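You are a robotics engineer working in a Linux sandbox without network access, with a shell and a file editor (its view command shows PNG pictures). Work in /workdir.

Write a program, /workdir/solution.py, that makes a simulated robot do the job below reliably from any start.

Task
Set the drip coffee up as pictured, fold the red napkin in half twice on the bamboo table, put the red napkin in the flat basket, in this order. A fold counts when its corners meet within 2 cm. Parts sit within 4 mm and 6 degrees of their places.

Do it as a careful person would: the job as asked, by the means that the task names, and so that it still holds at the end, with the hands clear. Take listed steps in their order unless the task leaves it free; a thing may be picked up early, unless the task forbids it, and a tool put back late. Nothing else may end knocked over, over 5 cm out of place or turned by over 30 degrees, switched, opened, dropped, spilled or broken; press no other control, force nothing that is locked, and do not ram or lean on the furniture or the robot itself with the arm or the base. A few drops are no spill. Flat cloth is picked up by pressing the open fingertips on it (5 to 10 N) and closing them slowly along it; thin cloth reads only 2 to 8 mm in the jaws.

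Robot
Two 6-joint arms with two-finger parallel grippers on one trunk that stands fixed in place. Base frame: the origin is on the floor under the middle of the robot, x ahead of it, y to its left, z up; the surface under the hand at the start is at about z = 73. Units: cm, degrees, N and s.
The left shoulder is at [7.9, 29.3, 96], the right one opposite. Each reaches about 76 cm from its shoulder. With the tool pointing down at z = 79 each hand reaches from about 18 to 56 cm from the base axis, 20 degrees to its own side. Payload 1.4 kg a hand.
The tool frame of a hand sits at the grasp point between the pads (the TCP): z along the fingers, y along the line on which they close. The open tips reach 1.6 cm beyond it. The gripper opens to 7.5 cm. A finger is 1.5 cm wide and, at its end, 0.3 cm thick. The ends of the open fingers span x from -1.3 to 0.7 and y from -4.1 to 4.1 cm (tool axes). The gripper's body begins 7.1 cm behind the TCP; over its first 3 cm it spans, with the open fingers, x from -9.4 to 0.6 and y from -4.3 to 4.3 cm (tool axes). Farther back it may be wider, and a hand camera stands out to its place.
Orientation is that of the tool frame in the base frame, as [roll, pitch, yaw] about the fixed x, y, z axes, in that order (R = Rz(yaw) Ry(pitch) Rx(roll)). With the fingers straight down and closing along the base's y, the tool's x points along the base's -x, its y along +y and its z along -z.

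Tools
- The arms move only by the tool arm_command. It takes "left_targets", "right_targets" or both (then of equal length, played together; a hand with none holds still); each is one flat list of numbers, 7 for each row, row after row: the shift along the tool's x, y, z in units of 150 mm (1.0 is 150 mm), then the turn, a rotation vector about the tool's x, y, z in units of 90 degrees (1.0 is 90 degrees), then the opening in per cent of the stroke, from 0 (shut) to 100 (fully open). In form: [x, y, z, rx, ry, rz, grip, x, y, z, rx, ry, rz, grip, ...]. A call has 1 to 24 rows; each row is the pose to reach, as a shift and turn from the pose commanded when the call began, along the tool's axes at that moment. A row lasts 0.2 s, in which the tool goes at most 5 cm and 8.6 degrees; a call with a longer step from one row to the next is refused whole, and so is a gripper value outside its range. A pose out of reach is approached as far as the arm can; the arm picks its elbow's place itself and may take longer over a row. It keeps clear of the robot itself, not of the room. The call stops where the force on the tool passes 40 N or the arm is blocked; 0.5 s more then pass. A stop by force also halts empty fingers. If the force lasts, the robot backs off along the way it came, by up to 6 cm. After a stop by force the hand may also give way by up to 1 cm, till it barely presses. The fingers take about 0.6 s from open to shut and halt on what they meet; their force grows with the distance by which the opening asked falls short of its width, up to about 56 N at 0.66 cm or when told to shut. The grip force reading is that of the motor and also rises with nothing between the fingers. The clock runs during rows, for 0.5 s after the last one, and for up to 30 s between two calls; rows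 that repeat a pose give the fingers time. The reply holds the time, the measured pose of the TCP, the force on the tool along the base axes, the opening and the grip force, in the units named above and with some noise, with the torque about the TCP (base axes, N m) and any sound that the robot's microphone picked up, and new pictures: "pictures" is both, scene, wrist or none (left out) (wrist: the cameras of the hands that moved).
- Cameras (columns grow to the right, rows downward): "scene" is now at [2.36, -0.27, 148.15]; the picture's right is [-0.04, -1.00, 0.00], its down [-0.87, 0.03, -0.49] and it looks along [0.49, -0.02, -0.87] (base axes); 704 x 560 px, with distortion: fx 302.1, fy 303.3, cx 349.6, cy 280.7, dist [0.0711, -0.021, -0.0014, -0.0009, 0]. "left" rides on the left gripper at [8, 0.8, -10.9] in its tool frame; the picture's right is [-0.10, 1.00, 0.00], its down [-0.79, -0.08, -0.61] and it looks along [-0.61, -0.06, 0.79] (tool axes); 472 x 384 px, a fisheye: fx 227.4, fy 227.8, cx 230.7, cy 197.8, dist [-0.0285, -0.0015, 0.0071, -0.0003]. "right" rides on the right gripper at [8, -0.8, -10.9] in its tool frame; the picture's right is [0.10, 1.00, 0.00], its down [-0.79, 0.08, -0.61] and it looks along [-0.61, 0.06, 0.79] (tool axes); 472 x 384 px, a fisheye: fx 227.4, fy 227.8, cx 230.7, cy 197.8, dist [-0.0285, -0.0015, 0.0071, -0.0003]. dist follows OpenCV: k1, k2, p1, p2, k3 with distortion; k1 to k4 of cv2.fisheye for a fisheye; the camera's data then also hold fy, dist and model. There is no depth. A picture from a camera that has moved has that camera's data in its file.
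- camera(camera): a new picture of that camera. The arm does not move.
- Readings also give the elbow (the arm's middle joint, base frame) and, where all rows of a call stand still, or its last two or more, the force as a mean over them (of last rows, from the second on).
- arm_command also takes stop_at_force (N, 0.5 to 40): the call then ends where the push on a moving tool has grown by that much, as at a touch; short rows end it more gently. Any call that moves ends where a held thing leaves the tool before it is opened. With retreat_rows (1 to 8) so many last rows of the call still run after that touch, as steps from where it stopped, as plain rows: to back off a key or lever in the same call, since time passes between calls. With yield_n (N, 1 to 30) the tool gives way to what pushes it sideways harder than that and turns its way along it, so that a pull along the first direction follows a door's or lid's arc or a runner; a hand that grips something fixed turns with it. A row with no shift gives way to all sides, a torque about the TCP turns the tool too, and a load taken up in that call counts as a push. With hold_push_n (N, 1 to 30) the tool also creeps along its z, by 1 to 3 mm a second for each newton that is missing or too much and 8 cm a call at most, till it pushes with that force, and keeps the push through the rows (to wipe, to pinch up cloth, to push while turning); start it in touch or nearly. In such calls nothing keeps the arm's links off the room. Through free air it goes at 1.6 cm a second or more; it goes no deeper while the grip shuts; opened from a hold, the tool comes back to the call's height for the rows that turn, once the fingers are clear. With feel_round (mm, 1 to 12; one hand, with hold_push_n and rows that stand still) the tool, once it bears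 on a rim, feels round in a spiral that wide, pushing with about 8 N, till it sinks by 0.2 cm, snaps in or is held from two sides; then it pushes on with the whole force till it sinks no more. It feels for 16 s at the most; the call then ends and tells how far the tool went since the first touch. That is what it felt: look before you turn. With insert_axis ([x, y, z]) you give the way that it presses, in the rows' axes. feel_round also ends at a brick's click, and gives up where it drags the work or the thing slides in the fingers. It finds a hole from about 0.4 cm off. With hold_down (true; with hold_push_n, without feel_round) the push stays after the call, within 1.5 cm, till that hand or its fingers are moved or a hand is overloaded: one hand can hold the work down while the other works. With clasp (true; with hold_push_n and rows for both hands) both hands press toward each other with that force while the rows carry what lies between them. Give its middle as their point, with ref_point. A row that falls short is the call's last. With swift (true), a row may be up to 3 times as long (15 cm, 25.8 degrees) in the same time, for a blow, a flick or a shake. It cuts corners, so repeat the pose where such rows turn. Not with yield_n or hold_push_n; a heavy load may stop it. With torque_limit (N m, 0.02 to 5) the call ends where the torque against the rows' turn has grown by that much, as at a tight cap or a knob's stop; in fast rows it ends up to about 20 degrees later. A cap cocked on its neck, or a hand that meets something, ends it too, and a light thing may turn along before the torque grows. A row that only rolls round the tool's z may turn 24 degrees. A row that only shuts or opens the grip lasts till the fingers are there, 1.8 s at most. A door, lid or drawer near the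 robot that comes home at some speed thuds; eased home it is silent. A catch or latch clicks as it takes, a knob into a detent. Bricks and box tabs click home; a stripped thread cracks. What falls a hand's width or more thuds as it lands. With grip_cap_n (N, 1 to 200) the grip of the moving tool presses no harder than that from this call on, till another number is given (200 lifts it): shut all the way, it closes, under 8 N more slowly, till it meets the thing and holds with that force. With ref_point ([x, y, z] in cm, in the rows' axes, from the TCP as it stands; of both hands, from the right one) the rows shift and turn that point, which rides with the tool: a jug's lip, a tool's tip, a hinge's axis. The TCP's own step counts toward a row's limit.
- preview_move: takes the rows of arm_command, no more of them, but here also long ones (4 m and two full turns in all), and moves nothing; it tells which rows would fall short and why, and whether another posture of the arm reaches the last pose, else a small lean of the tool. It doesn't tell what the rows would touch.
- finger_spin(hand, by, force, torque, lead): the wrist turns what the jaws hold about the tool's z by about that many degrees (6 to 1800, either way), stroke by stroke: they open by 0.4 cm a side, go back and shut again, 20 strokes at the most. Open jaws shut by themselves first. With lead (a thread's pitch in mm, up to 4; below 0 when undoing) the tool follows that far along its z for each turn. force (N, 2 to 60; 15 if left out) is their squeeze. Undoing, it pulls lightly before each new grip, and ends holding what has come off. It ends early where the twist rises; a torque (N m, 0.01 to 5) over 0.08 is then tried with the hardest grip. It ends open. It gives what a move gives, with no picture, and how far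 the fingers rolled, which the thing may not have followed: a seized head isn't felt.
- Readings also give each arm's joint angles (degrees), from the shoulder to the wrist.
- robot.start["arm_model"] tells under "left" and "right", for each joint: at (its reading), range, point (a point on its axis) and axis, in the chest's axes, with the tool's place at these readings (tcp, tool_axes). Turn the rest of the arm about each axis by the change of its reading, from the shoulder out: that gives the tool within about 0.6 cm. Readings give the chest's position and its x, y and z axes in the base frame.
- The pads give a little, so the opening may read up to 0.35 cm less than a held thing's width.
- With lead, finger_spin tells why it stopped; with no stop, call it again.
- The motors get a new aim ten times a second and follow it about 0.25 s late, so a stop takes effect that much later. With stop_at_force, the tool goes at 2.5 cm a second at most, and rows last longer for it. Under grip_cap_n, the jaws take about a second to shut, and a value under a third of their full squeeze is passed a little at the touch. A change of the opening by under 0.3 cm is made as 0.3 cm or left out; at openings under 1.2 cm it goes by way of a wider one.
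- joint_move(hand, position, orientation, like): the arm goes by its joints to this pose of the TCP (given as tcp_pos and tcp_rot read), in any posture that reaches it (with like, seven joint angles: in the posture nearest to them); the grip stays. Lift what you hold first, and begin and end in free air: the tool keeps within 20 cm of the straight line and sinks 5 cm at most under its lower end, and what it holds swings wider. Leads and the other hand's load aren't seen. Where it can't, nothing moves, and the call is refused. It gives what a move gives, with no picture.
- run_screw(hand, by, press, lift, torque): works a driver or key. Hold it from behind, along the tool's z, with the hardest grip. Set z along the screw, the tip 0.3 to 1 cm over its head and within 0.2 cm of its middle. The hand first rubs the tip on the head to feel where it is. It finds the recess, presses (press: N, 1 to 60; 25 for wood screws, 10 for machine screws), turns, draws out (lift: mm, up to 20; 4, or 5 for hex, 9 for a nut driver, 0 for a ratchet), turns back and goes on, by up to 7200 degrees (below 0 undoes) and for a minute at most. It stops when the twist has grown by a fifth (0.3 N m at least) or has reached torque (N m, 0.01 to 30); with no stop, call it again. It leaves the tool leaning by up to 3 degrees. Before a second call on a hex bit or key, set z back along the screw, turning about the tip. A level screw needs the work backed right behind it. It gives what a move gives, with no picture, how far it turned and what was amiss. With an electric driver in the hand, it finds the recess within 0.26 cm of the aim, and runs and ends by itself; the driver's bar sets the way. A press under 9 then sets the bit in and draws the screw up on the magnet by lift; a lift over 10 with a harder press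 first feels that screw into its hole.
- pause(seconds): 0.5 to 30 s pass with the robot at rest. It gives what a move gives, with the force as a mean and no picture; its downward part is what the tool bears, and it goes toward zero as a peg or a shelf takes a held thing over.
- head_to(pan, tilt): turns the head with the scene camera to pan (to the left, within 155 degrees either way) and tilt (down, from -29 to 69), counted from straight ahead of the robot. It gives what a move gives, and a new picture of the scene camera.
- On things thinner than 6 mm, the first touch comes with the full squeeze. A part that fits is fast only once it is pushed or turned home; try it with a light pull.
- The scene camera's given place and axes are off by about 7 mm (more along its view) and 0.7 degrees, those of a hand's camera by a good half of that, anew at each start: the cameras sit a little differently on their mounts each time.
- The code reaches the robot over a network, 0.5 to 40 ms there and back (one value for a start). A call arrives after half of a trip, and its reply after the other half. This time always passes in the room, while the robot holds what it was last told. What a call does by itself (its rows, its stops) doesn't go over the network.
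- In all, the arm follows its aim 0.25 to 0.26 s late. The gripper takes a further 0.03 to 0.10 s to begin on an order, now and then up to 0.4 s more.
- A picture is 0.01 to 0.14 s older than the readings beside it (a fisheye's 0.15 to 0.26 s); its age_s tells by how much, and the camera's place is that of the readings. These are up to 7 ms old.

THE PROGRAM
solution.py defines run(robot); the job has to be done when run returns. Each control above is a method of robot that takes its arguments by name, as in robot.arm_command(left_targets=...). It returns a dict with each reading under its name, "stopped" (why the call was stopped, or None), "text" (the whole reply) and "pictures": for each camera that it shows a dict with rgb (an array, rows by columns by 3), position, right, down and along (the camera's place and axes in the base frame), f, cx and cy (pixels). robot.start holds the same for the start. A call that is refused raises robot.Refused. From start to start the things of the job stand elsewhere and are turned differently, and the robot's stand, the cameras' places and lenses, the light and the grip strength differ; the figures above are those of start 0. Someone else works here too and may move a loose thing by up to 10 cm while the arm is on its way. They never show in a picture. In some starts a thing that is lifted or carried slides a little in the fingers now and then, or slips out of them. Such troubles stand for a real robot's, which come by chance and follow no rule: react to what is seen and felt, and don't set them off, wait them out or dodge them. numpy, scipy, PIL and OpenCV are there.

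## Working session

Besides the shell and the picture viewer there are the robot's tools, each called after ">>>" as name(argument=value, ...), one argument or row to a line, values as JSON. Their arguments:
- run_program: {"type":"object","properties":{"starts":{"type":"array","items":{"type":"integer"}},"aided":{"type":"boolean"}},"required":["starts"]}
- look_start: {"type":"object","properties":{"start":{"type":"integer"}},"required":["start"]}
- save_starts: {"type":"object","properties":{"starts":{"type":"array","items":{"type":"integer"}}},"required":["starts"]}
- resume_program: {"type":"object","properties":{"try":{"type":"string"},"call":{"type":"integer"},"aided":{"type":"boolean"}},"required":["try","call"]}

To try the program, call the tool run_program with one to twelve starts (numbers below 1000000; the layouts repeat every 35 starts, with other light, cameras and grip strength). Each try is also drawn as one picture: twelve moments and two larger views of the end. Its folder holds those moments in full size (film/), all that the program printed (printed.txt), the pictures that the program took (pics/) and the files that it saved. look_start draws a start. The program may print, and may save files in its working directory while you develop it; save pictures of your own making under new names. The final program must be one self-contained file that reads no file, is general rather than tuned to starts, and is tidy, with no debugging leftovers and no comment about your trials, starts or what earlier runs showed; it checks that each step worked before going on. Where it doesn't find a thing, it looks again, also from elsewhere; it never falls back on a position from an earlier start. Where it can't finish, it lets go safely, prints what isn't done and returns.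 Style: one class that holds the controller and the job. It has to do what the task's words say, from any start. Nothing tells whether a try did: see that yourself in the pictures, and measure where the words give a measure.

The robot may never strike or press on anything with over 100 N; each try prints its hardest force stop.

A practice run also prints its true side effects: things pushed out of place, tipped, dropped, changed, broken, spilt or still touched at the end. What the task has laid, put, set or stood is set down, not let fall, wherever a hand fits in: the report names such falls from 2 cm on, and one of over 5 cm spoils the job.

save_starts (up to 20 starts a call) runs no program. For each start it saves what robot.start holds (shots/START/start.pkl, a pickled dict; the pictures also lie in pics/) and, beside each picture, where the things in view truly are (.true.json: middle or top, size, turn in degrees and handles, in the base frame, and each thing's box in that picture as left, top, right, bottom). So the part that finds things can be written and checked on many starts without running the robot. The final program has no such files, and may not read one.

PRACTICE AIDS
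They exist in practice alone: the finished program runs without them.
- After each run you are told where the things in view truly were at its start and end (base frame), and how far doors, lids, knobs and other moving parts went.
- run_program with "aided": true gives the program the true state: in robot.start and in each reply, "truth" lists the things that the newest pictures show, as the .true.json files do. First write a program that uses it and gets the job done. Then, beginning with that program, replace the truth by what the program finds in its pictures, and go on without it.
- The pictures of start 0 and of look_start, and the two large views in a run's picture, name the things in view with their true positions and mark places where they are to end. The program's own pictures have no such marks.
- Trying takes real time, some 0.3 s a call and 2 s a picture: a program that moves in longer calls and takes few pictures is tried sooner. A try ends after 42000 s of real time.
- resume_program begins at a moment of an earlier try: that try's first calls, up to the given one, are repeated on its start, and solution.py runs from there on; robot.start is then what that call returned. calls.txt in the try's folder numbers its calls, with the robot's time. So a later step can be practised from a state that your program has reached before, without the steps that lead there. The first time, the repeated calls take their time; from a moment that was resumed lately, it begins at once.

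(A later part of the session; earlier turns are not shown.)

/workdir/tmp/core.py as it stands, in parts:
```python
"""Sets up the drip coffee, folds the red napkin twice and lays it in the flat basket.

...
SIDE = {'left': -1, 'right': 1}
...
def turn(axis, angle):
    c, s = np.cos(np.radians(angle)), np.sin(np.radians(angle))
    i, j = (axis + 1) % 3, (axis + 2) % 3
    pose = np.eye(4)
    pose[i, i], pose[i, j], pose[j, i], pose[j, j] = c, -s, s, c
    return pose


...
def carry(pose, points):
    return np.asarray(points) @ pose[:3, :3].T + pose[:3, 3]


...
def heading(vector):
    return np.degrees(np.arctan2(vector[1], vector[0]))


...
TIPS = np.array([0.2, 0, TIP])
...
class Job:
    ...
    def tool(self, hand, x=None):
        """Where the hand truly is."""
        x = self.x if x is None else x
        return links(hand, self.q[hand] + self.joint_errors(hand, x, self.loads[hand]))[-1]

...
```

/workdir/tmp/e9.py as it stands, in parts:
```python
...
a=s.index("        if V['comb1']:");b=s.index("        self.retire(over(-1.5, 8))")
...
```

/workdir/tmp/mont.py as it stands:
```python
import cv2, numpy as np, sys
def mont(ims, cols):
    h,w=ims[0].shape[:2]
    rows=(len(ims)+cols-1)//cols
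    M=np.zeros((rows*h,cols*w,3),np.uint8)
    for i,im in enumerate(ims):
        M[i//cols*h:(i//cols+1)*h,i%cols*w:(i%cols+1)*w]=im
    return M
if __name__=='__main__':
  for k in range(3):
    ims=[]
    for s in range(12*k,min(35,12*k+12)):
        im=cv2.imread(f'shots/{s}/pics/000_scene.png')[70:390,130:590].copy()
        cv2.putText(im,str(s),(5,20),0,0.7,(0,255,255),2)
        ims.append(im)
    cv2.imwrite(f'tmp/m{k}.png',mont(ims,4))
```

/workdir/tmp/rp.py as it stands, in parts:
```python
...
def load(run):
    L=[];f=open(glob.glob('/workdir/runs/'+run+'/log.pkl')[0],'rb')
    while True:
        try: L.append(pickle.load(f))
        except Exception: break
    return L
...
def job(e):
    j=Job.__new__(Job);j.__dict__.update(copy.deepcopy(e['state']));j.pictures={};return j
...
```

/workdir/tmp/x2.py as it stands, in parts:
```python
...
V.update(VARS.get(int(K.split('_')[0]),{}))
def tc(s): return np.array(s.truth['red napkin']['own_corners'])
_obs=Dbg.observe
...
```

```bash
cd /workdir; for k in 776 777 772; do echo $k; grep -A400 -m1 "draw_into_basket" runs/038_start$k/out.txt | grep -v "^  obs\|park" | head -48 | cut -c1-175; done; cat tmp/f2.py
```

```text
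776
#196 t443 w2627 draw_into_basket>pinch>travel r 27 [40.45  2.04 83.94] lag [ 0.1  -0.02  0.28] F [-0.9, -0.3, -0.6] gap 6.53 0.0 
    NAP 144 r [47.  12.4  0.1] [47.  12.1  0.2] [46.2 11.9  0.3] [46.2 12.4  0.1] 0.28
#197 t445 w2634 draw_into_basket>pinch r 6 [41.76  2.93 80.55] lag [-0.21  0.07  0.24] F [-0.8, 0.0, -0.1] gap 6.53 0.0 
    NAP 145 r [47.  12.4  0.1] [47.  12.1  0.2] [46.2 11.9  0.3] [46.2 12.4  0.1] 0.28
#198 t447 w2645 draw_into_basket>pinch r 6 [42.46  3.11 77.71] lag [-0.06  0.19  0.4 ] F [-1.0, 0.3, -0.1] gap 6.53 0.0 
#199 t448 w2659 draw_into_basket>pinch>nudge r 4 [42.66  2.83 76.91] lag [0.01 0.14 0.29] F [-0.5, -0.1, 0.8] gap 6.53 0.0 
#200 t451 w2689 draw_into_basket>pinch>press r 10 [43.    2.93 74.82] lag [0. 0. 0.] F [-2.5, -1.6, 3.9] gap 6.53 0.2 
@ level r -0.08 F4>0.0
    NAP 146 r [47.1 12.4  0.1] [47.1 12.2  0.3] [46.4 12.3  0.6] [46.3 12.5  0.1] 0.27
#201 t452 w2698 draw_into_basket>pinch>pressed>pressed r 1 [43.    2.93 74.81] lag [0. 0. 0.] F [-2.4, -0.9, 5.5] gap 6.53 0.0 
@ pressed r obs 146 miss [-0.08 -0.03] z 0.20 roll -0.1 [-0. 10.  0.]
    NAP 147 r [48.6 10.8  0.1] [48.5 10.6  0.4] [47.8 10.3  0.6] [47.  11.9  0.1] 0.24
#202 t457 w2783 draw_into_basket>pinch r 21 [43.77  3.46 74.77] lag [0. 0. 0.] F [-0.9, -1.0, 8.6] gap 0.29 32.6 
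    NAP 148 r [48.5 10.6  0.1] [48.4 10.3  0.4] [47.7 10.   0.6] [47.  11.7  0.1] 0.24
#203 t459 w2807 draw_into_basket>pinch>rise r 6 [43.49  3.21 74.93] lag [-0.27 -0.24 -2.82] F [1.0, -0.1, 0.5] gap 0.29 33.0 
    NAP 149 r [ 46.2 -24.5   0.1] [ 46.  -24.6   0.2] [ 45.4 -24.7   0.3] [ 40.3 -15.3   0.1] 0.24
#206 t467 w2941 draw_into_basket>lead r 29 [ 39.52 -28.56  77.96] lag [-0.16  0.09 -0.09] F [0.5, 0.3, -0.4] gap 0.29 32.4 
    NAP 150 r [ 47.3 -32.1   0.2] [ 46.9 -31.9   0.4] [ 46.4 -32.    0.7] [ 38.3 -19.3   0.1] 0.23
#207 t469 w2976 draw_into_basket>lead r 9 [ 41.05 -35.04  80.13] lag [-0.02  0.06 -0.02] F [-0.6, 0.8, 0.1] gap 0.29 32.9 
    NAP 151 r [ 50.6 -45.9   0.5] [ 50.1 -45.6   0.6] [ 49.7 -45.8   0.9] [ 43.  -32.7   0.1] 0.22
#208 t473 w3017 draw_into_basket>lead r 14 [ 44.32 -49.41  80.22] lag [0.   0.06 0.05] F [-2.6, 1.3, -1.0] gap 0.29 32.7 
    NAP 152 r [ 50.8 -45.4   0.5] [ 50.4 -45.3   0.7] [ 49.9 -45.5   0.9] [ 42.7 -32.9   0.2] 0.24
#209 t475 w3045 draw_into_basket>lead r 8 [ 44.51 -50.36  77.06] lag [0.01 0.12 0.21] F [-0.5, -0.4, 0.2] gap 0.29 32.8 
    NAP 153 r [ 50.7 -45.5   0.5] [ 50.4 -45.3   0.9] [ 49.9 -45.5   1. ] [ 42.7 -33.    0.1] 0.26
#210 t477 w3064 draw_into_basket>open_toward r 5 [ 44.3  -50.39  76.74] lag [-0.14  0.1  -0.11] F [-0.6, 0.9, -0.6] gap 3.01 0.0 
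    NAP 154 r [ 50.7 -45.5   0.5] [ 50.4 -45.3   0.9] [ 49.9 -45.5   1. ] [ 42.7 -33.    0.1] 0.26
#211 t479 w3080 draw_into_basket>lead r 9 [ 44.35 -50.55  83.22] lag [-0.13  0.04 -0.44] F [0.1, -0.4, 0.2] gap 3.01 0.1 
    NAP 155 s [ 50.7 -45.5   0.5] [ 50.4 -45.3   0.9] [ 49.9 -45.5   1. ] [ 42.7 -33.    0.1] 0.26
>> Done.
END 213 40.336999662
777
#224 t520 w3081 draw_into_basket>pinch>travel r 27 [42.01  1.01 83.78] lag [-0.09  0.03  0.16] F [-0.3, -0.4, 0.0] gap 4.97 0.0 
    NAP 174 r [45.2 11.8  0.2] [45.9 13.1  0.1] [47.4 11.9  0.1] [45.2 12.2  0.1] 0.27
#225 t522 w3087 draw_into_basket>pinch r 6 [43.23  1.06 80.61] lag [-0.03  0.16  0.31] F [-1.0, -0.4, 0.2] gap 4.97 0.1 
    NAP 175 r [45.2 11.8  0.2] [45.9 13.1  0.1] [47.4 11.9  0.1] [45.2 12.2  0.1] 0.27
#226 t524 w3093 draw_into_basket>pinch r 6 [44.17  1.26 77.54] lag [0.1  0.03 0.23] F [-0.9, -1.0, 0.0] gap 4.97 0.1 
#227 t525 w3096 draw_into_basket>pinch>nudge r 1 [44.46  1.43 77.01] lag [0.09 0.04 0.22] F [-4.2, -2.5, 0.7] gap 4.97 0.0 
#228 t528 w3117 draw_into_basket>pinch>press r 10 [45.19  1.92 74.97] lag [0. 0. 0.] F [-1.8, -0.6, 3.8] gap 4.97 0.1 
@ level r -0.29 F4>0.0
    NAP 176 r [45.4 11.9  0.2] [46.2 13.2  0.1] [47.1 12.7  0.1] [45.5 12.3  0.1] 0.27
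#229 t528 w3127 draw_into_basket>pinch>pressed>pressed r 1 [45.22  1.93 74.93] lag [0. 0. 0.] F [-2.0, -1.3, 5.2] gap 4.97 0.1 
@ pressed r obs 176 miss [-0.02 -0.03] z 0.32 roll 0.2 [-0. 10.  0.]
    NAP 177 r [48.  10.8  0.2] [48.7 11.7  0.1] [49.5 11.1  0.4] [46.8 11.9  0.1] 0.22
#230 t534 w3211 draw_into_basket>pinch r 17 [46.07  2.59 74.88] lag [0. 0. 0.] F [-0.1, -1.5, 8.9] gap 0.33 37.7 
    NAP 178 r [48.  10.6  0.2] [48.9 11.4  0.1] [49.6 10.9  0.5] [46.9 11.7  0.1] 0.22
#231 t536 w3233 draw_into_basket>pinch>rise r 6 [45.83  2.41 75.21] lag [-0.24 -0.18 -2.68] F [-0.7, -0.7, 0.2] gap 0.33 37.9 
    NAP 179 r [ 40.8 -27.7   0.1] [ 41.8 -27.9   0.1] [ 41.3 -25.2   3.4] [ 37.5 -19.8   0.1] 0.22
#234 t545 w3348 draw_into_basket>lead r 35 [ 33.75 -31.62  78.17] lag [-0.16  0.04  0.08] F [-0.6, 0.1, 0.3] gap 0.33 37.6 
    NAP 180 r [ 41.8 -34.5   0.8] [ 43.1 -33.6   1.2] [ 41.9 -29.7   5. ] [ 36.9 -21.8   0.1] 0.22
#235 t547 w3379 draw_into_basket>lead r 8 [ 34.83 -36.55  80.12] lag [-0.12  0.04 -0.01] F [0.3, 0.2, 0.6] gap 0.33 37.4 
    NAP 181 r [ 42.4 -47.7   0.9] [ 43.6 -47.2   1.3] [ 42.8 -43.8   4.9] [ 36.2 -32.1   0.1] 0.22
#236 t551 w3433 draw_into_basket>lead r 14 [ 34.96 -50.37  80.11] lag [ 0.07  0.   -0.05] F [-1.2, 0.5, 0.2] gap 0.33 37.3 
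    NAP 182 r [ 42.7 -46.9   0.5] [ 43.8 -46.6   0.5] [ 43.8 -46.    1.9] [ 36.  -32.3   0.1] 0.23
#237 t553 w3472 draw_into_basket>lead r 8 [ 34.96 -51.46  77.02] lag [0.08 0.06 0.19] F [-0.3, 0.9, -0.2] gap 0.33 37.0 
    NAP 183 r [ 42.7 -46.1   0.5] [ 43.8 -45.8   0.5] [ 43.8 -45.9   0.6] [ 35.6 -32.5   0.1] 0.23
#238 t556 w3517 draw_into_basket>stroke>bear_down r 10 [ 35.22 -51.63  75.24] lag [0. 0. 0.] F [-1.1, 1.2, 5.9] gap 0.33 37.5 
    NAP 184 r [ 43.1 -44.6   0.5] [ 44.1 -43.8   0.5] [ 44.1 -43.9   0.6] [ 35.8 -32.5   0.1] 0.27
#239 t559 w3566 draw_into_basket>stroke r 11 [ 35.67 -52.03  75.17] lag [0. 0. 0.] F [-1.0, -1.4, 6.1] gap 3.94 0.1 
    NAP 185 r [ 42.8 -44.    0.5] [ 43.8 -43.1   0.5] [ 43.8 -43.3   0.6] [ 35.8 -32.4   0.1] 0.27
#240 t561 w3591 draw_into_basket>stroke>rise r 7 [ 35.13 -51.04  77.57] lag [-0.59  0.97 -1.61] F [-1.1, -1.4, -1.0] gap 3.95 0.0 
    NAP 186 r [ 42.8 -44.    0.5] [ 43.8 -43.1   0.5] [ 43.8 -43.3   0.6] [ 35.8 -32.4   0.1] 0.27
#242 t564 w3605 draw_into_basket>lead r 9 [ 35.02 -51.29  83.45] lag [ 0.04  0.1  -0.25] F [-0.6, 0.1, -0.1] gap 3.95 0.1 
    NAP 187 s [ 42.8 -44.    0.5] [ 43.8 -43.1   0.5] [ 43.8 -43.3   0.6] [ 35.8 -32.4   0.1] 0.27
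>> Done.
END 244 46.94440455
772
#213 t498 w2742 draw_into_basket>pinch>travel r 28 [44.62  2.34 84.23] lag [0.05 0.02 0.43] F [-0.4, 0.0, 0.1] gap 5.0 0.1 
    NAP 148 r [49.  10.6  0.1] [50.  10.5  0.1] [49.9  9.7  0.4] [46.9 10.8  0.1] 0.28
#214 t500 w2749 draw_into_basket>pinch r 6 [45.25  2.02 80.58] lag [ 0.01 -0.01  0.31] F [0.9, -0.3, -0.3] gap 5.0 0.1 
    NAP 149 r [49.  10.6  0.1] [50.  10.5  0.1] [49.9  9.7  0.4] [46.9 10.8  0.1] 0.28
#215 t502 w2755 draw_into_basket>pinch r 6 [45.85  2.01 77.51] lag [-0.12  0.    0.18] F [-0.5, -0.2, 0.1] gap 5.0 0.1 
#216 t505 w2773 draw_into_basket>pinch>press r 10 [46.84  2.28 74.91] lag [0. 0. 0.] F [0.4, -1.2, 1.9] gap 5.0 0.0 
@ level r 0.38 F2>-0.0
    NAP 150 r [49.2 10.7  0.1] [50.1 10.6  0.1] [50.   9.9  0.5] [47.  10.9  0.1] 0.28
#217 t506 w2780 draw_into_basket>pinch>pressed>pressed r 1 [46.82  2.26 74.85] lag [0. 0. 0.] F [-1.2, -1.3, 4.3] gap 5.0 0.1 
@ pressed r obs 150 miss [0.05 0.13] z 0.25 roll -0.0 [ 0.15 12.62  0.  ]
    NAP 151 r [49.6 10.8  0.1] [50.1 10.2  0.1] [51.4  8.6  1.3] [47.5 10.9  0.1] 0.25
#218 t512 w2861 draw_into_basket>pinch r 17 [47.83  2.7  74.69] lag [0. 0. 0.] F [-3.2, -2.2, 10.0] gap 0.25 34.7 
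    NAP 152 r [49.6 10.8  0.1] [50.4  9.7  0.1] [51.2  8.3  1.3] [47.5 10.9  0.1] 0.25
#219 t513 w2888 draw_into_basket>pinch>rise r 6 [47.68  2.62 74.98] lag [-0.16 -0.08 -2.71] F [-0.2, 0.0, 0.1] gap 0.25 35.1 
    NAP 153 r [49.2  6.7  0.1] [52.5 -8.5  0.1] [51.6 -6.1  2.9] [47.1  6.9  0.1] 0.28
#221 t518 w2948 draw_into_basket>lead r 16 [ 46.21 -10.78  77.9 ] lag [-0.06  0.15 -0.24] F [-0.3, 0.6, 0.9] gap 0.25 35.2 
    NAP 154 r [45.9  1.2  0.1] [ 55.2 -19.5   0.1] [ 55.6 -17.4   5. ] [43.7  0.5  0.3] 0.28
#222 t521 w2988 draw_into_basket>lead r 12 [ 49.26 -20.91  79.92] lag [-0.14  0.05 -0.3 ] F [-1.0, 0.5, -0.5] gap 0.24 35.4 
    NAP 155 r [ 54.3 -12.2   0.3] [ 53.6 -33.    0.5] [ 53.9 -31.1   5.1] [ 54.7 -13.4   0.1] 0.22
#223 t525 w3034 draw_into_basket>lead r 14 [ 47.39 -34.61  79.86] lag [-0.17  0.08 -0.2 ] F [1.1, -1.1, -0.1] gap 0.24 35.1 
    NAP 156 r [ 54.5 -13.3   0.1] [ 54.4 -32.6   0.5] [ 54.2 -32.3   2.2] [ 54.9 -14.8   0.1] 0.24
#224 t527 w3060 draw_into_basket>lead r 8 [ 47.53 -35.74  77.13] lag [0.12 0.   0.19] F [0.1, 0.1, 0.6] gap 0.24 35.4 
    NAP 157 r [ 54.8 -13.8   0.2] [ 54.8 -32.5   0.5] [ 54.6 -32.1   0.6] [ 55.  -15.2   0.1] 0.25
#225 t530 w3093 draw_into_basket>stroke>bear_down r 10 [ 48.44 -35.93  75.13] lag [0. 0. 0.] F [-1.0, 0.4, 2.8] gap 0.25 34.9 
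    NAP 158 r [ 54.5 -13.3   0.1] [ 55.3 -30.5   0.5] [ 55.3 -30.8   0.7] [ 55.1 -14.7   0.1] 0.26
#226 t532 w3128 draw_into_basket>stroke r 11 [ 48.88 -35.98  75.02] lag [0. 0. 0.] F [-2.0, -2.2, 6.9] gap 4.03 0.0 
    NAP 159 r [ 54.5 -13.3   0.1] [ 55.2 -30.5   0.5] [ 55.1 -31.1   0.5] [ 55.1 -14.7   0.1] 0.26
#227 t534 w3151 draw_into_basket>stroke>rise r 7 [ 48.2  -35.45  77.07] lag [-0.59  0.5  -1.89] F [0.2, -0.5, -0.2] gap 4.04 0.1 
    NAP 160 r [ 54.5 -13.3   0.1] [ 55.2 -30.5   0.5] [ 55.1 -31.1   0.5] [ 55.1 -14.7   0.1] 0.26
#229 t538 w3165 draw_into_basket>lead r 9 [ 47.33 -35.4   83.41] lag [-0.07  0.16 -0.18] F [0.4, -0.1, 0.7] gap 4.04 0.0 
    NAP 161 s [ 54.5 -13.3   0.1] [ 55.2 -30.5   0.5] [ 55.1 -31.1   0.5] [ 55.1 -14.7   0.1] 0.26
>> the napkin does not lie in the basket
#232 t545 w3186 release>fingers l 5 [ 21.99  40.9  100.04] lag [-0.1  -0.06  0.01] F [-0.3, 0.4, 0.8] gap 1.96 0.0 
#233 t546 w3190 release>withdraw l 4 [ 22.01  40.9  102.2 ] lag [0. 0. 0.] F [0.7, 0.4, 0.0] gap 1.96 0.1 row 4 (row 4: joint 4 at its end (1 is at the shoulder); short by 0.7
    NAP 162 s [ 54.5 -13.3   0.1] [ 55.2 -30.5   0.5] [ 55.1 -31.1   0.5] [ 55.1 -14.7   0.1] 0.26
>> Not done: putting the napkin in the basket
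END 234 40.832901648
# f2.py cam tags runs : pictures of fold 2 by tag
from rp import *
cam=sys.argv[1];ims=[]
for run in sys.argv[3:]:
    L=[e for e in load(run.replace('_','_start')) if e['where'].startswith(sys.argv[2].split(':')[0]) and e['cam'][0]==cam]
    for i in sys.argv[2].split(':')[1].split(','):
        e=L[int(i)];im=pic(e)['rgb'][...,::-1][60:260,85:385][::-1,::-1].copy()
        cv2.putText(im,'%s:%d %s'%(run[4:],e['i'],e['where'].split('>')[-1][:6]),(3,14),0,.5,(0,0,0),2);ims.append(im)
cv2.imwrite('/workdir/tmp/a.png',mont(ims,len(sys.argv[2].split(','))))
```

```bash
cd /workdir; ls runs | cut -d_ -f1 | uniq -c | tr '\n' ' '
```

```text
TODO turn the server first (grip a ring, slide). pot wants lean 46-50
      1 003       2 004       1 005       1 006       1 007       6 008       6 009       2 010       4 011       1 012       1 013       6 014       4 015      12 016       1 017       6 018       6 019       6 020       7 021       6 022       7 023       1 024       1 025       1 026       7 027       7 028       7 029       7 030       8 031      10 032       8 033       8 034       8 035       8 036      12 037      12 038 
```

```bash
cd /workdir/tmp; python3 f2.py l second:2,3,7,8,9,11,13,15 038_776 038_777 038_778 038_783 038_786 038_792; python3 - <<'E'
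import cv2
im=cv2.imread('/workdir/tmp/a.png');print(im.shape);cv2.imwrite('/workdir/tmp/a.png',cv2.resize(im,None,fx=.8,fy=.8,interpolation=cv2.INTER_AREA))
E
```

```text
(1200, 2400, 3)
```

View /workdir/tmp/a.png

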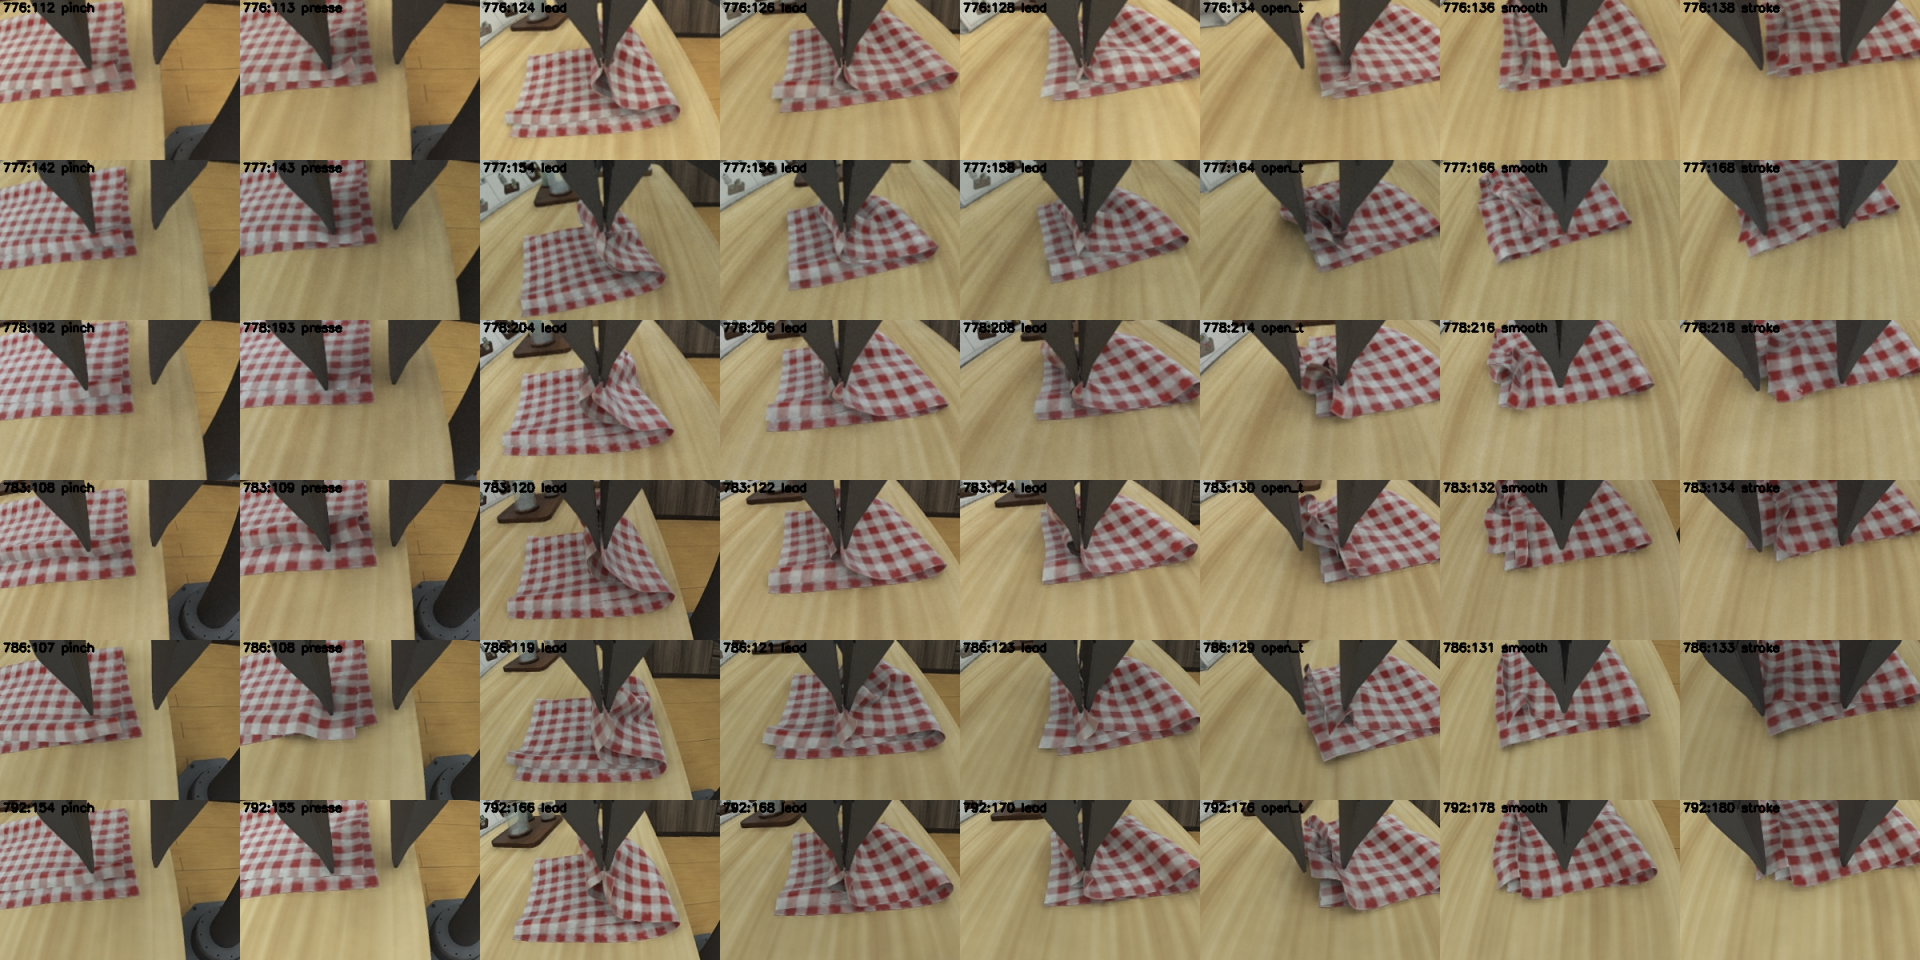

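```bash
cd /workdir/tmp; cat > h3.py <<'E'
# time series of corner offsets through fold 2 in the strip's frame (u along, v left)
from rp import *
for r in sys.argv[1:]:
    L=load(r.replace('_','_start'));i0=next(i for i,e in enumerate(L) if e['where'].startswith('second'))
    C=np.array(L[i0-1]['state']['truth']['red napkin']['own_corners']);R=turn(2,heading(C[3]-C[2]))[:3,:3];O=C[2]*[1,1,0]+[0,0,73];print(r);last=None
    for e in L[i0-1:]:
        if e['where'].startswith(('stow','draw','slide')): break
        C=(np.array(e['state']['truth']['red napkin']['own_corners'])-O)@R
        if last is not None and abs(C-last).max()<.25: continue
        last=C;f=lambda v:'%5.1f%5.1f%5.1f'%tuple(v);j=job(e)
        print('%4d %s %-14s 3:%s 0-3:%s | 2:%s 1-2:%s | L%s R%s'%(e['i'],e['cam'][0],e['where'].split('>')[-1][:14],f(C[3]),f(C[0]-C[3]),f(C[2]),f(C[1]-C[2]),*[f((carry(j.tool(h),TIPS)-O)@R) for h in SIDE]))
E
python3 h3.py 038_776 038_773 038_786 038_792 038_772
```

```text
038_776
 109 s survey         3: 30.1 -0.0  0.1 0-3:  0.9 -1.9  0.6 | 2:  0.0  0.0  0.1 1-2:  1.2 -1.1  0.4 | L  0.9 32.6 25.4 R-14.3-47.9 25.3
 113 l pressed        3: 30.1 -0.0  0.1 0-3:  0.9 -1.9  0.6 | 2:  0.1 -0.1  0.2 1-2:  1.4 -1.0  0.6 | L  1.7 -2.2  0.7 R-14.3-47.9 25.4
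 114 l pinch          3: 29.7  0.3  0.1 0-3:  0.9 -1.8  0.5 | 2:  3.1 -2.5  1.6 1-2:  0.0  0.2 -0.1 | L  4.0 -3.2  0.7 R-14.3-47.9 25.4
 115 l rise           3: 29.8  0.3  0.1 0-3:  0.9 -1.9  0.5 | 2:  2.7 -1.7  3.1 1-2:  0.1  0.3 -0.1 | L  3.6 -2.4  2.2 R-14.3-47.9 25.4
 116 r travel         3: 29.8  0.3  0.1 0-3:  0.8 -1.7  0.4 | 2:  3.3 -1.1  2.3 1-2:  0.1  0.2 -0.2 | L  3.8 -2.5  1.4 R  2.0-15.6  9.3
 120 r pinch          3: 29.6 -0.4  0.1 0-3:  0.8 -1.6  0.4 | 2:  3.3 -1.1  2.3 1-2:  0.0  0.2 -0.2 | L  3.8 -2.5  1.4 R  3.3-11.2  0.1
 122 l lead           3: 19.5  0.5  0.1 0-3:  0.8 -1.5  0.3 | 2:  3.8 -1.5 12.2 1-2:  0.0  0.2 -0.1 | L  4.4 -2.5 11.2 R  5.2-12.4 11.0
 124 l lead           3: 19.5  0.5  0.1 0-3:  0.8 -1.5  0.3 | 2:  9.7 -1.1  7.5 1-2:  0.1  0.3 -0.1 | L 10.4 -2.1  6.8 R 11.0-11.5  6.6
 126 l lead           3: 19.5  0.5  0.1 0-3:  0.9 -1.4  0.3 | 2: 14.1 -1.0  3.8 1-2: -0.0  0.3 -0.1 | L 14.9 -1.9  2.9 R 15.2-11.3  2.8
 128 l lead           3: 19.8  0.5  0.1 0-3:  0.8 -0.5  0.0 | 2: 17.1 -0.9  2.7 1-2:  0.1  0.3  0.0 | L 17.9 -2.0  1.9 R 18.2-11.1  1.8
 134 l open_toward    3: 19.8  0.5  0.1 0-3:  0.8 -0.2  0.0 | 2: 19.5 -0.8  0.6 1-2:  1.0  0.7 -0.2 | L 21.1 -2.2  1.8 R 10.2-20.2 16.8
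 138 l stroke         3: 19.5  0.1  0.1 0-3:  0.8 -0.2  0.0 | 2: 19.5 -0.7  0.4 1-2:  0.7  0.3 -0.2 | L 18.3 -0.9  0.8 R 10.1-20.1 16.8
 139 l rise           3: 19.5  0.1  0.1 0-3:  0.8 -0.1  0.0 | 2: 19.4 -0.3  0.3 1-2:  0.8  0.1 -0.1 | L 17.9 -0.5  2.7 R 10.1-20.1 16.8
038_773
 120 s survey         3: 30.3 -0.0  0.1 0-3:  0.4 -0.8  0.4 | 2:  0.0  0.0  0.1 1-2:  1.0 -1.3  0.3 | L -8.2 29.3 25.4 R-20.8-51.7 25.4
 124 l pressed        3: 30.3 -0.0  0.1 0-3:  0.4 -0.8  0.4 | 2:  0.0  0.0  0.1 1-2:  1.3 -0.6  0.8 | L  0.9 -2.7  0.0 R-20.8-51.7 25.4
 125 l pinch          3: 29.4  0.5  0.1 0-3:  0.7 -0.7  0.2 | 2:  3.2 -2.3  1.6 1-2:  0.0 -0.5  0.4 | L  3.2 -3.8  0.1 R-20.8-51.7 25.4
 126 l rise           3: 29.4  0.5  0.1 0-3:  0.6 -0.8  0.2 | 2:  2.7 -1.6  2.8 1-2:  0.0 -0.5  0.4 | L  2.7 -3.1  1.3 R-20.8-51.7 25.4
 127 r travel         3: 29.3  0.5  0.1 0-3:  0.6 -0.7  0.2 | 2:  3.0 -1.3  2.3 1-2: -0.0 -0.3  0.6 | L  3.0 -3.2  1.5 R  0.9-16.2  9.2
 131 r pinch          3: 29.2  0.4  0.1 0-3:  0.6 -0.8  0.2 | 2:  2.9 -1.3  2.3 1-2:  0.1 -0.2  0.6 | L  3.0 -3.2  1.4 R  1.9-11.3  0.1
 133 s survey         3: 29.1  0.2  0.1 0-3:  0.6 -0.8  0.2 | 2:  0.2 -0.4  1.3 1-2:  0.3 -0.2 -0.1 | L -8.4 29.1 25.3 R-20.8-51.6 25.3
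 138 l pressed        3: 29.1  0.2  0.1 0-3:  0.6 -0.8  0.2 | 2:  0.1 -0.3  1.2 1-2:  1.2 -0.4  1.0 | L  0.8 -3.3  0.1 R-20.7-51.7 25.3
 139 l pinch          3: 28.9  0.3  0.1 0-3:  0.6 -0.7  0.2 | 2:  3.0 -3.5  2.3 1-2: -0.0  1.9  1.0 | L  3.0 -4.3  0.0 R-20.7-51.7 25.3
 140 l rise           3: 28.9  0.3  0.1 0-3:  0.6 -0.7  0.2 | 2:  2.6 -3.0  3.6 1-2: -0.0  1.9  1.0 | L  2.6 -3.8  1.4 R-20.7-51.7 25.3
 141 r travel         3: 28.9  0.3  0.1 0-3:  0.6 -0.7  0.2 | 2:  2.7 -2.0  3.2 1-2:  0.0  2.0 -0.1 | L  2.6 -3.8  1.4 R  1.0-16.9  9.2
 145 r pinch          3: 28.8  0.0  0.1 0-3:  0.6 -0.7  0.2 | 2:  2.7 -2.0  3.2 1-2:  0.1  2.1 -0.1 | L  2.7 -3.8  1.4 R  2.1 -8.9  0.1
 147 l lead           3: 14.5  2.1  0.1 0-3:  0.6 -0.7  0.2 | 2: -1.2 -1.8 13.0 1-2:  0.0  2.1  0.2 | L -1.3 -3.2 11.0 R -1.2-11.9 11.5
 149 l lead           3: 14.5  2.1  0.1 0-3:  0.6 -0.7  0.2 | 2:  5.1 -0.4  8.8 1-2:  0.1  2.0  0.6 | L  5.1 -1.3  6.6 R  5.5-10.1  7.1
 151 l lead           3: 14.5  2.1  0.1 0-3:  0.6 -0.6  0.2 | 2:  8.5  0.3  5.1 1-2:  0.1  2.0  0.5 | L  8.7 -0.6  2.7 R  9.8 -9.7  3.4
 153 l lead           3: 14.5  2.1  0.1 0-3:  0.6 -0.3  0.1 | 2: 11.6  0.5  4.1 1-2:  0.1  2.0  0.6 | L 11.6 -0.4  1.8 R 12.4 -9.7  2.4
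 159 l open_toward    3: 14.5  2.1  0.1 0-3:  0.5  0.0  0.0 | 2: 15.3  1.0  1.0 1-2:  0.3  2.3 -0.9 | L 14.7 -1.1  1.8 R  3.6-19.3 16.9
 160 l lead           3: 14.5  2.1  0.0 0-3:  0.5  0.0  0.1 | 2: 15.1  1.5  1.0 1-2:  0.6  1.7 -0.9 | L 13.9 -0.8  5.7 R  3.6-19.3 16.9
 163 l stroke         3: 13.9  2.0  0.1 0-3:  0.5  0.0  0.0 | 2: 14.6  1.8  0.5 1-2:  0.4  1.6 -0.4 | L 12.2  0.6  0.1 R  3.6-19.2 16.9
038_786
 104 s survey         3: 30.2  0.0  0.1 0-3:  1.0 -1.9  0.6 | 2:  0.0  0.0  0.1 1-2:  1.6 -0.3  0.4 | L -9.2 33.0 25.4 R-26.3-47.0 25.4
 108 l pressed        3: 30.2  0.0  0.1 0-3:  1.0 -1.9  0.6 | 2:  0.5 -0.4  0.3 1-2:  1.7  1.2 -0.1 | L  1.5 -2.4  0.0 R-26.3-47.0 25.4
 109 l pinch          3: 29.9  0.2  0.1 0-3:  1.1 -1.8  0.7 | 2:  3.5 -2.0  1.2 1-2: -0.4  1.5  0.2 | L  3.8 -3.4  0.1 R-26.3-47.0 25.4
 110 l rise           3: 29.9  0.2  0.1 0-3:  1.2 -1.8  0.7 | 2:  2.9 -1.3  1.9 1-2: -0.3  1.6  0.3 | L  3.3 -2.7  0.9 R-26.3-47.0 25.4
 111 r travel         3: 29.7  0.2  0.1 0-3:  1.1 -1.8  0.7 | 2:  3.1 -1.4  1.8 1-2: -0.5  1.3 -0.5 | L  3.5 -2.8  1.3 R  1.9-15.8  9.4
 115 r pinch          3: 29.6 -0.4  0.1 0-3:  1.1 -1.8  0.7 | 2:  3.3 -1.2  1.8 1-2: -0.6  1.4 -0.5 | L  3.6 -2.7  1.3 R  4.3 -9.6  0.1
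 117 l lead           3: 15.2 -1.4  0.1 0-3:  1.0 -1.7  0.7 | 2: -0.0 -2.0 11.3 1-2: -0.7  1.5 -0.1 | L  0.5 -3.6 11.1 R -0.5-11.5 11.3
 119 l lead           3: 15.2 -1.4  0.1 0-3:  1.0 -1.7  0.7 | 2:  5.2 -1.8  7.6 1-2: -0.4  1.6  0.0 | L  5.4 -3.1  6.8 R  4.2-11.0  6.7
 121 l lead           3: 15.2 -1.4  0.1 0-3:  1.1 -1.5  0.5 | 2:  8.8 -2.3  3.7 1-2: -0.6  1.6  0.1 | L  9.0 -3.4  2.8 R  8.0-11.3  2.7
 123 l lead           3: 15.4 -1.2  0.1 0-3:  1.5 -0.8  0.2 | 2: 12.8 -2.7  2.9 1-2: -0.6  1.6  0.1 | L 13.1 -3.6  2.0 R 13.6-12.6  2.1
 128 l lead           3: 15.4 -1.2  0.1 0-3:  1.5 -0.7  0.2 | 2: 13.1 -2.8  2.8 1-2: -0.6  1.6  0.1 | L 13.2 -3.9  1.8 R  1.6-20.8 16.9
 129 l open_toward    3: 15.4 -1.2  0.1 0-3:  1.3 -0.4  0.0 | 2: 15.8 -2.7  0.7 1-2:  0.9  2.3 -0.1 | L 16.1 -4.3  1.8 R  1.6-20.8 17.0
 133 l stroke         3: 15.0 -1.7  0.1 0-3:  1.4 -0.3  0.0 | 2: 17.7 -4.2  0.1 1-2: -1.4  3.5  0.6 | L 13.4 -2.7  0.1 R  1.6-20.8 17.0
038_792
 151 s survey         3: 30.3 -0.0  0.1 0-3:  0.1 -1.3  0.2 | 2:  0.0  0.0  0.1 1-2:  1.1 -2.1  0.2 | L-13.1 24.1 25.4 R-25.3-56.9 25.3
 155 l pressed        3: 30.3 -0.0  0.1 0-3:  0.1 -1.3  0.2 | 2:  0.0  0.0  0.1 1-2:  1.0 -1.2  0.1 | L  1.0 -2.1 -0.0 R-25.3-56.9 25.3
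 156 l pinch          3: 29.9  0.2  0.1 0-3:  0.3 -1.3  0.2 | 2:  2.4 -1.9  0.4 1-2:  0.9 -0.0  0.9 | L  3.6 -3.0 -0.0 R-25.3-56.9 25.4
 157 l rise           3: 29.9  0.2  0.1 0-3:  0.3 -1.3  0.2 | 2:  2.3 -1.1  1.7 1-2:  0.7 -0.3  0.8 | L  2.9 -2.6  1.2 R-25.3-56.9 25.4
 158 r travel         3: 29.9  0.2  0.1 0-3:  0.3 -1.3  0.2 | 2:  2.3 -1.4  1.5 1-2:  0.8 -0.0  0.5 | L  3.2 -2.7  1.5 R  1.4-15.8  9.2
 162 r pinch          3: 30.0 -0.3  0.1 0-3:  0.3 -1.3  0.2 | 2:  2.6 -1.1  1.5 1-2:  0.7 -0.0  0.5 | L  3.3 -2.6  1.5 R  3.7 -8.5  0.0
 164 l lead           3: 15.7 -0.5  0.1 0-3: -0.1 -0.6  0.1 | 2: -2.2 -1.2 10.8 1-2:  0.7 -0.3  0.9 | L -1.4 -2.9 11.2 R -0.4-12.2 11.3
 166 l lead           3: 15.7 -0.5  0.1 0-3: -0.1 -0.6  0.1 | 2:  4.6 -1.3  7.0 1-2:  0.6 -0.4  0.8 | L  5.2 -2.8  6.7 R  5.9-12.4  6.7
 168 l lead           3: 15.7 -0.5  0.1 0-3: -0.1 -0.6  0.1 | 2:  8.5 -1.1  3.2 1-2:  0.6 -0.4  0.8 | L  9.2 -2.5  2.8 R 10.0-12.0  2.9
 170 l lead           3: 15.8 -0.5  0.1 0-3: -0.1  0.0  0.2 | 2: 11.6 -0.8  2.2 1-2:  0.5 -0.5  0.9 | L 12.1 -2.3  1.8 R 13.1-11.7  1.9
 176 l open_toward    3: 15.8 -0.5  0.1 0-3: -0.2  0.0  0.1 | 2: 13.6  0.6  1.4 1-2:  2.5 -1.8  1.3 | L 14.9 -3.0  1.5 R  2.0-20.6 17.0
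 177 l lead           3: 15.8 -0.5  0.1 0-3: -0.2  0.0  0.1 | 2: 13.8  0.5  1.0 1-2:  2.9 -1.3 -0.9 | L 14.2 -2.5  5.7 R  2.0-20.6 17.0
 180 l stroke         3: 15.4 -0.8  0.1 0-3: -0.1  0.0  0.1 | 2: 13.7  0.2  0.6 1-2:  3.3 -1.1 -0.5 | L 12.6 -1.4 -0.1 R  2.0-20.5 17.0
038_772
 110 s survey         3: 30.3 -0.0  0.1 0-3:  0.1 -1.5  0.1 | 2:  0.0  0.0  0.1 1-2:  1.1 -1.4  0.2 | L -7.2 21.8 25.4 R-21.8-58.6 25.3
 114 l pressed        3: 30.3 -0.0  0.1 0-3:  0.1 -1.5  0.1 | 2:  0.2 -0.0  0.1 1-2:  1.1 -0.7  0.1 | L  1.2 -2.0  0.0 R-21.8-58.7 25.3
 115 l pinch          3: 29.5  0.4  0.1 0-3:  0.3 -1.5  0.3 | 2:  3.2 -2.1  1.5 1-2:  0.1 -0.1  0.3 | L  3.5 -2.7  0.0 R-21.8-58.7 25.3
 116 l rise           3: 29.3  0.5  0.1 0-3:  0.4 -1.4  0.2 | 2:  2.6 -1.6  3.2 1-2: -0.0 -0.2  0.2 | L  2.8 -2.1  1.7 R-21.7-58.7 25.3
 117 r travel         3: 29.2  0.6  0.1 0-3:  0.5 -1.4  0.2 | 2:  2.8 -1.0  2.4 1-2:  0.0  0.0  0.3 | L  3.0 -2.1  1.4 R  1.3-15.2  9.3
 121 r pinch          3: 29.1  0.2  0.1 0-3:  0.4 -1.4  0.2 | 2:  2.8 -1.0  2.4 1-2:  0.0  0.0  0.3 | L  3.0 -2.1  1.4 R  3.0 -9.0  0.1
 123 l lead           3: 13.6  2.8  0.1 0-3:  0.6 -1.3  0.2 | 2: -1.3 -1.8 12.4 1-2:  0.1 -0.0  0.2 | L -1.1 -2.6 10.9 R -0.1-12.0 11.4
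 125 l lead           3: 13.6  2.8  0.1 0-3:  0.6 -1.2  0.2 | 2:  4.5  1.0  7.9 1-2:  0.1 -0.1  0.2 | L  4.9  0.2  6.5 R  5.8 -9.1  6.9
 127 l lead           3: 13.6  2.8  0.1 0-3:  0.6 -1.2  0.5 | 2:  7.5  1.3  4.1 1-2:  0.1 -0.1  0.2 | L  8.0  0.5  2.8 R 10.1 -8.5  3.2
 129 l lead           3: 13.6  2.8  0.1 0-3:  0.7 -0.0  0.0 | 2: 10.6  1.4  3.2 1-2:  0.1 -0.1  0.2 | L 11.1  0.5  1.9 R 13.1 -8.5  1.9
 135 l open_toward    3: 13.6  2.8  0.1 0-3:  0.7  0.3  0.0 | 2: 13.2  2.6  0.8 1-2:  0.9  0.5 -0.6 | L 14.3  0.5  1.8 R  5.2-17.8 17.0
 138 l bear_down      3: 13.6  2.8  0.1 0-3:  0.7  0.3  0.0 | 2: 13.5  2.7  0.5 1-2:  0.6  0.5 -0.3 | L  8.9  2.4 -0.0 R  5.2-17.8 17.0
 139 l stroke         3: 13.1  2.8  0.1 0-3:  2.2 -0.2  0.0 | 2: 16.0  1.7  0.2 1-2:  0.3  0.8 -0.1 | L 11.8  2.0  0.1 R  5.2-17.8 17.0
```

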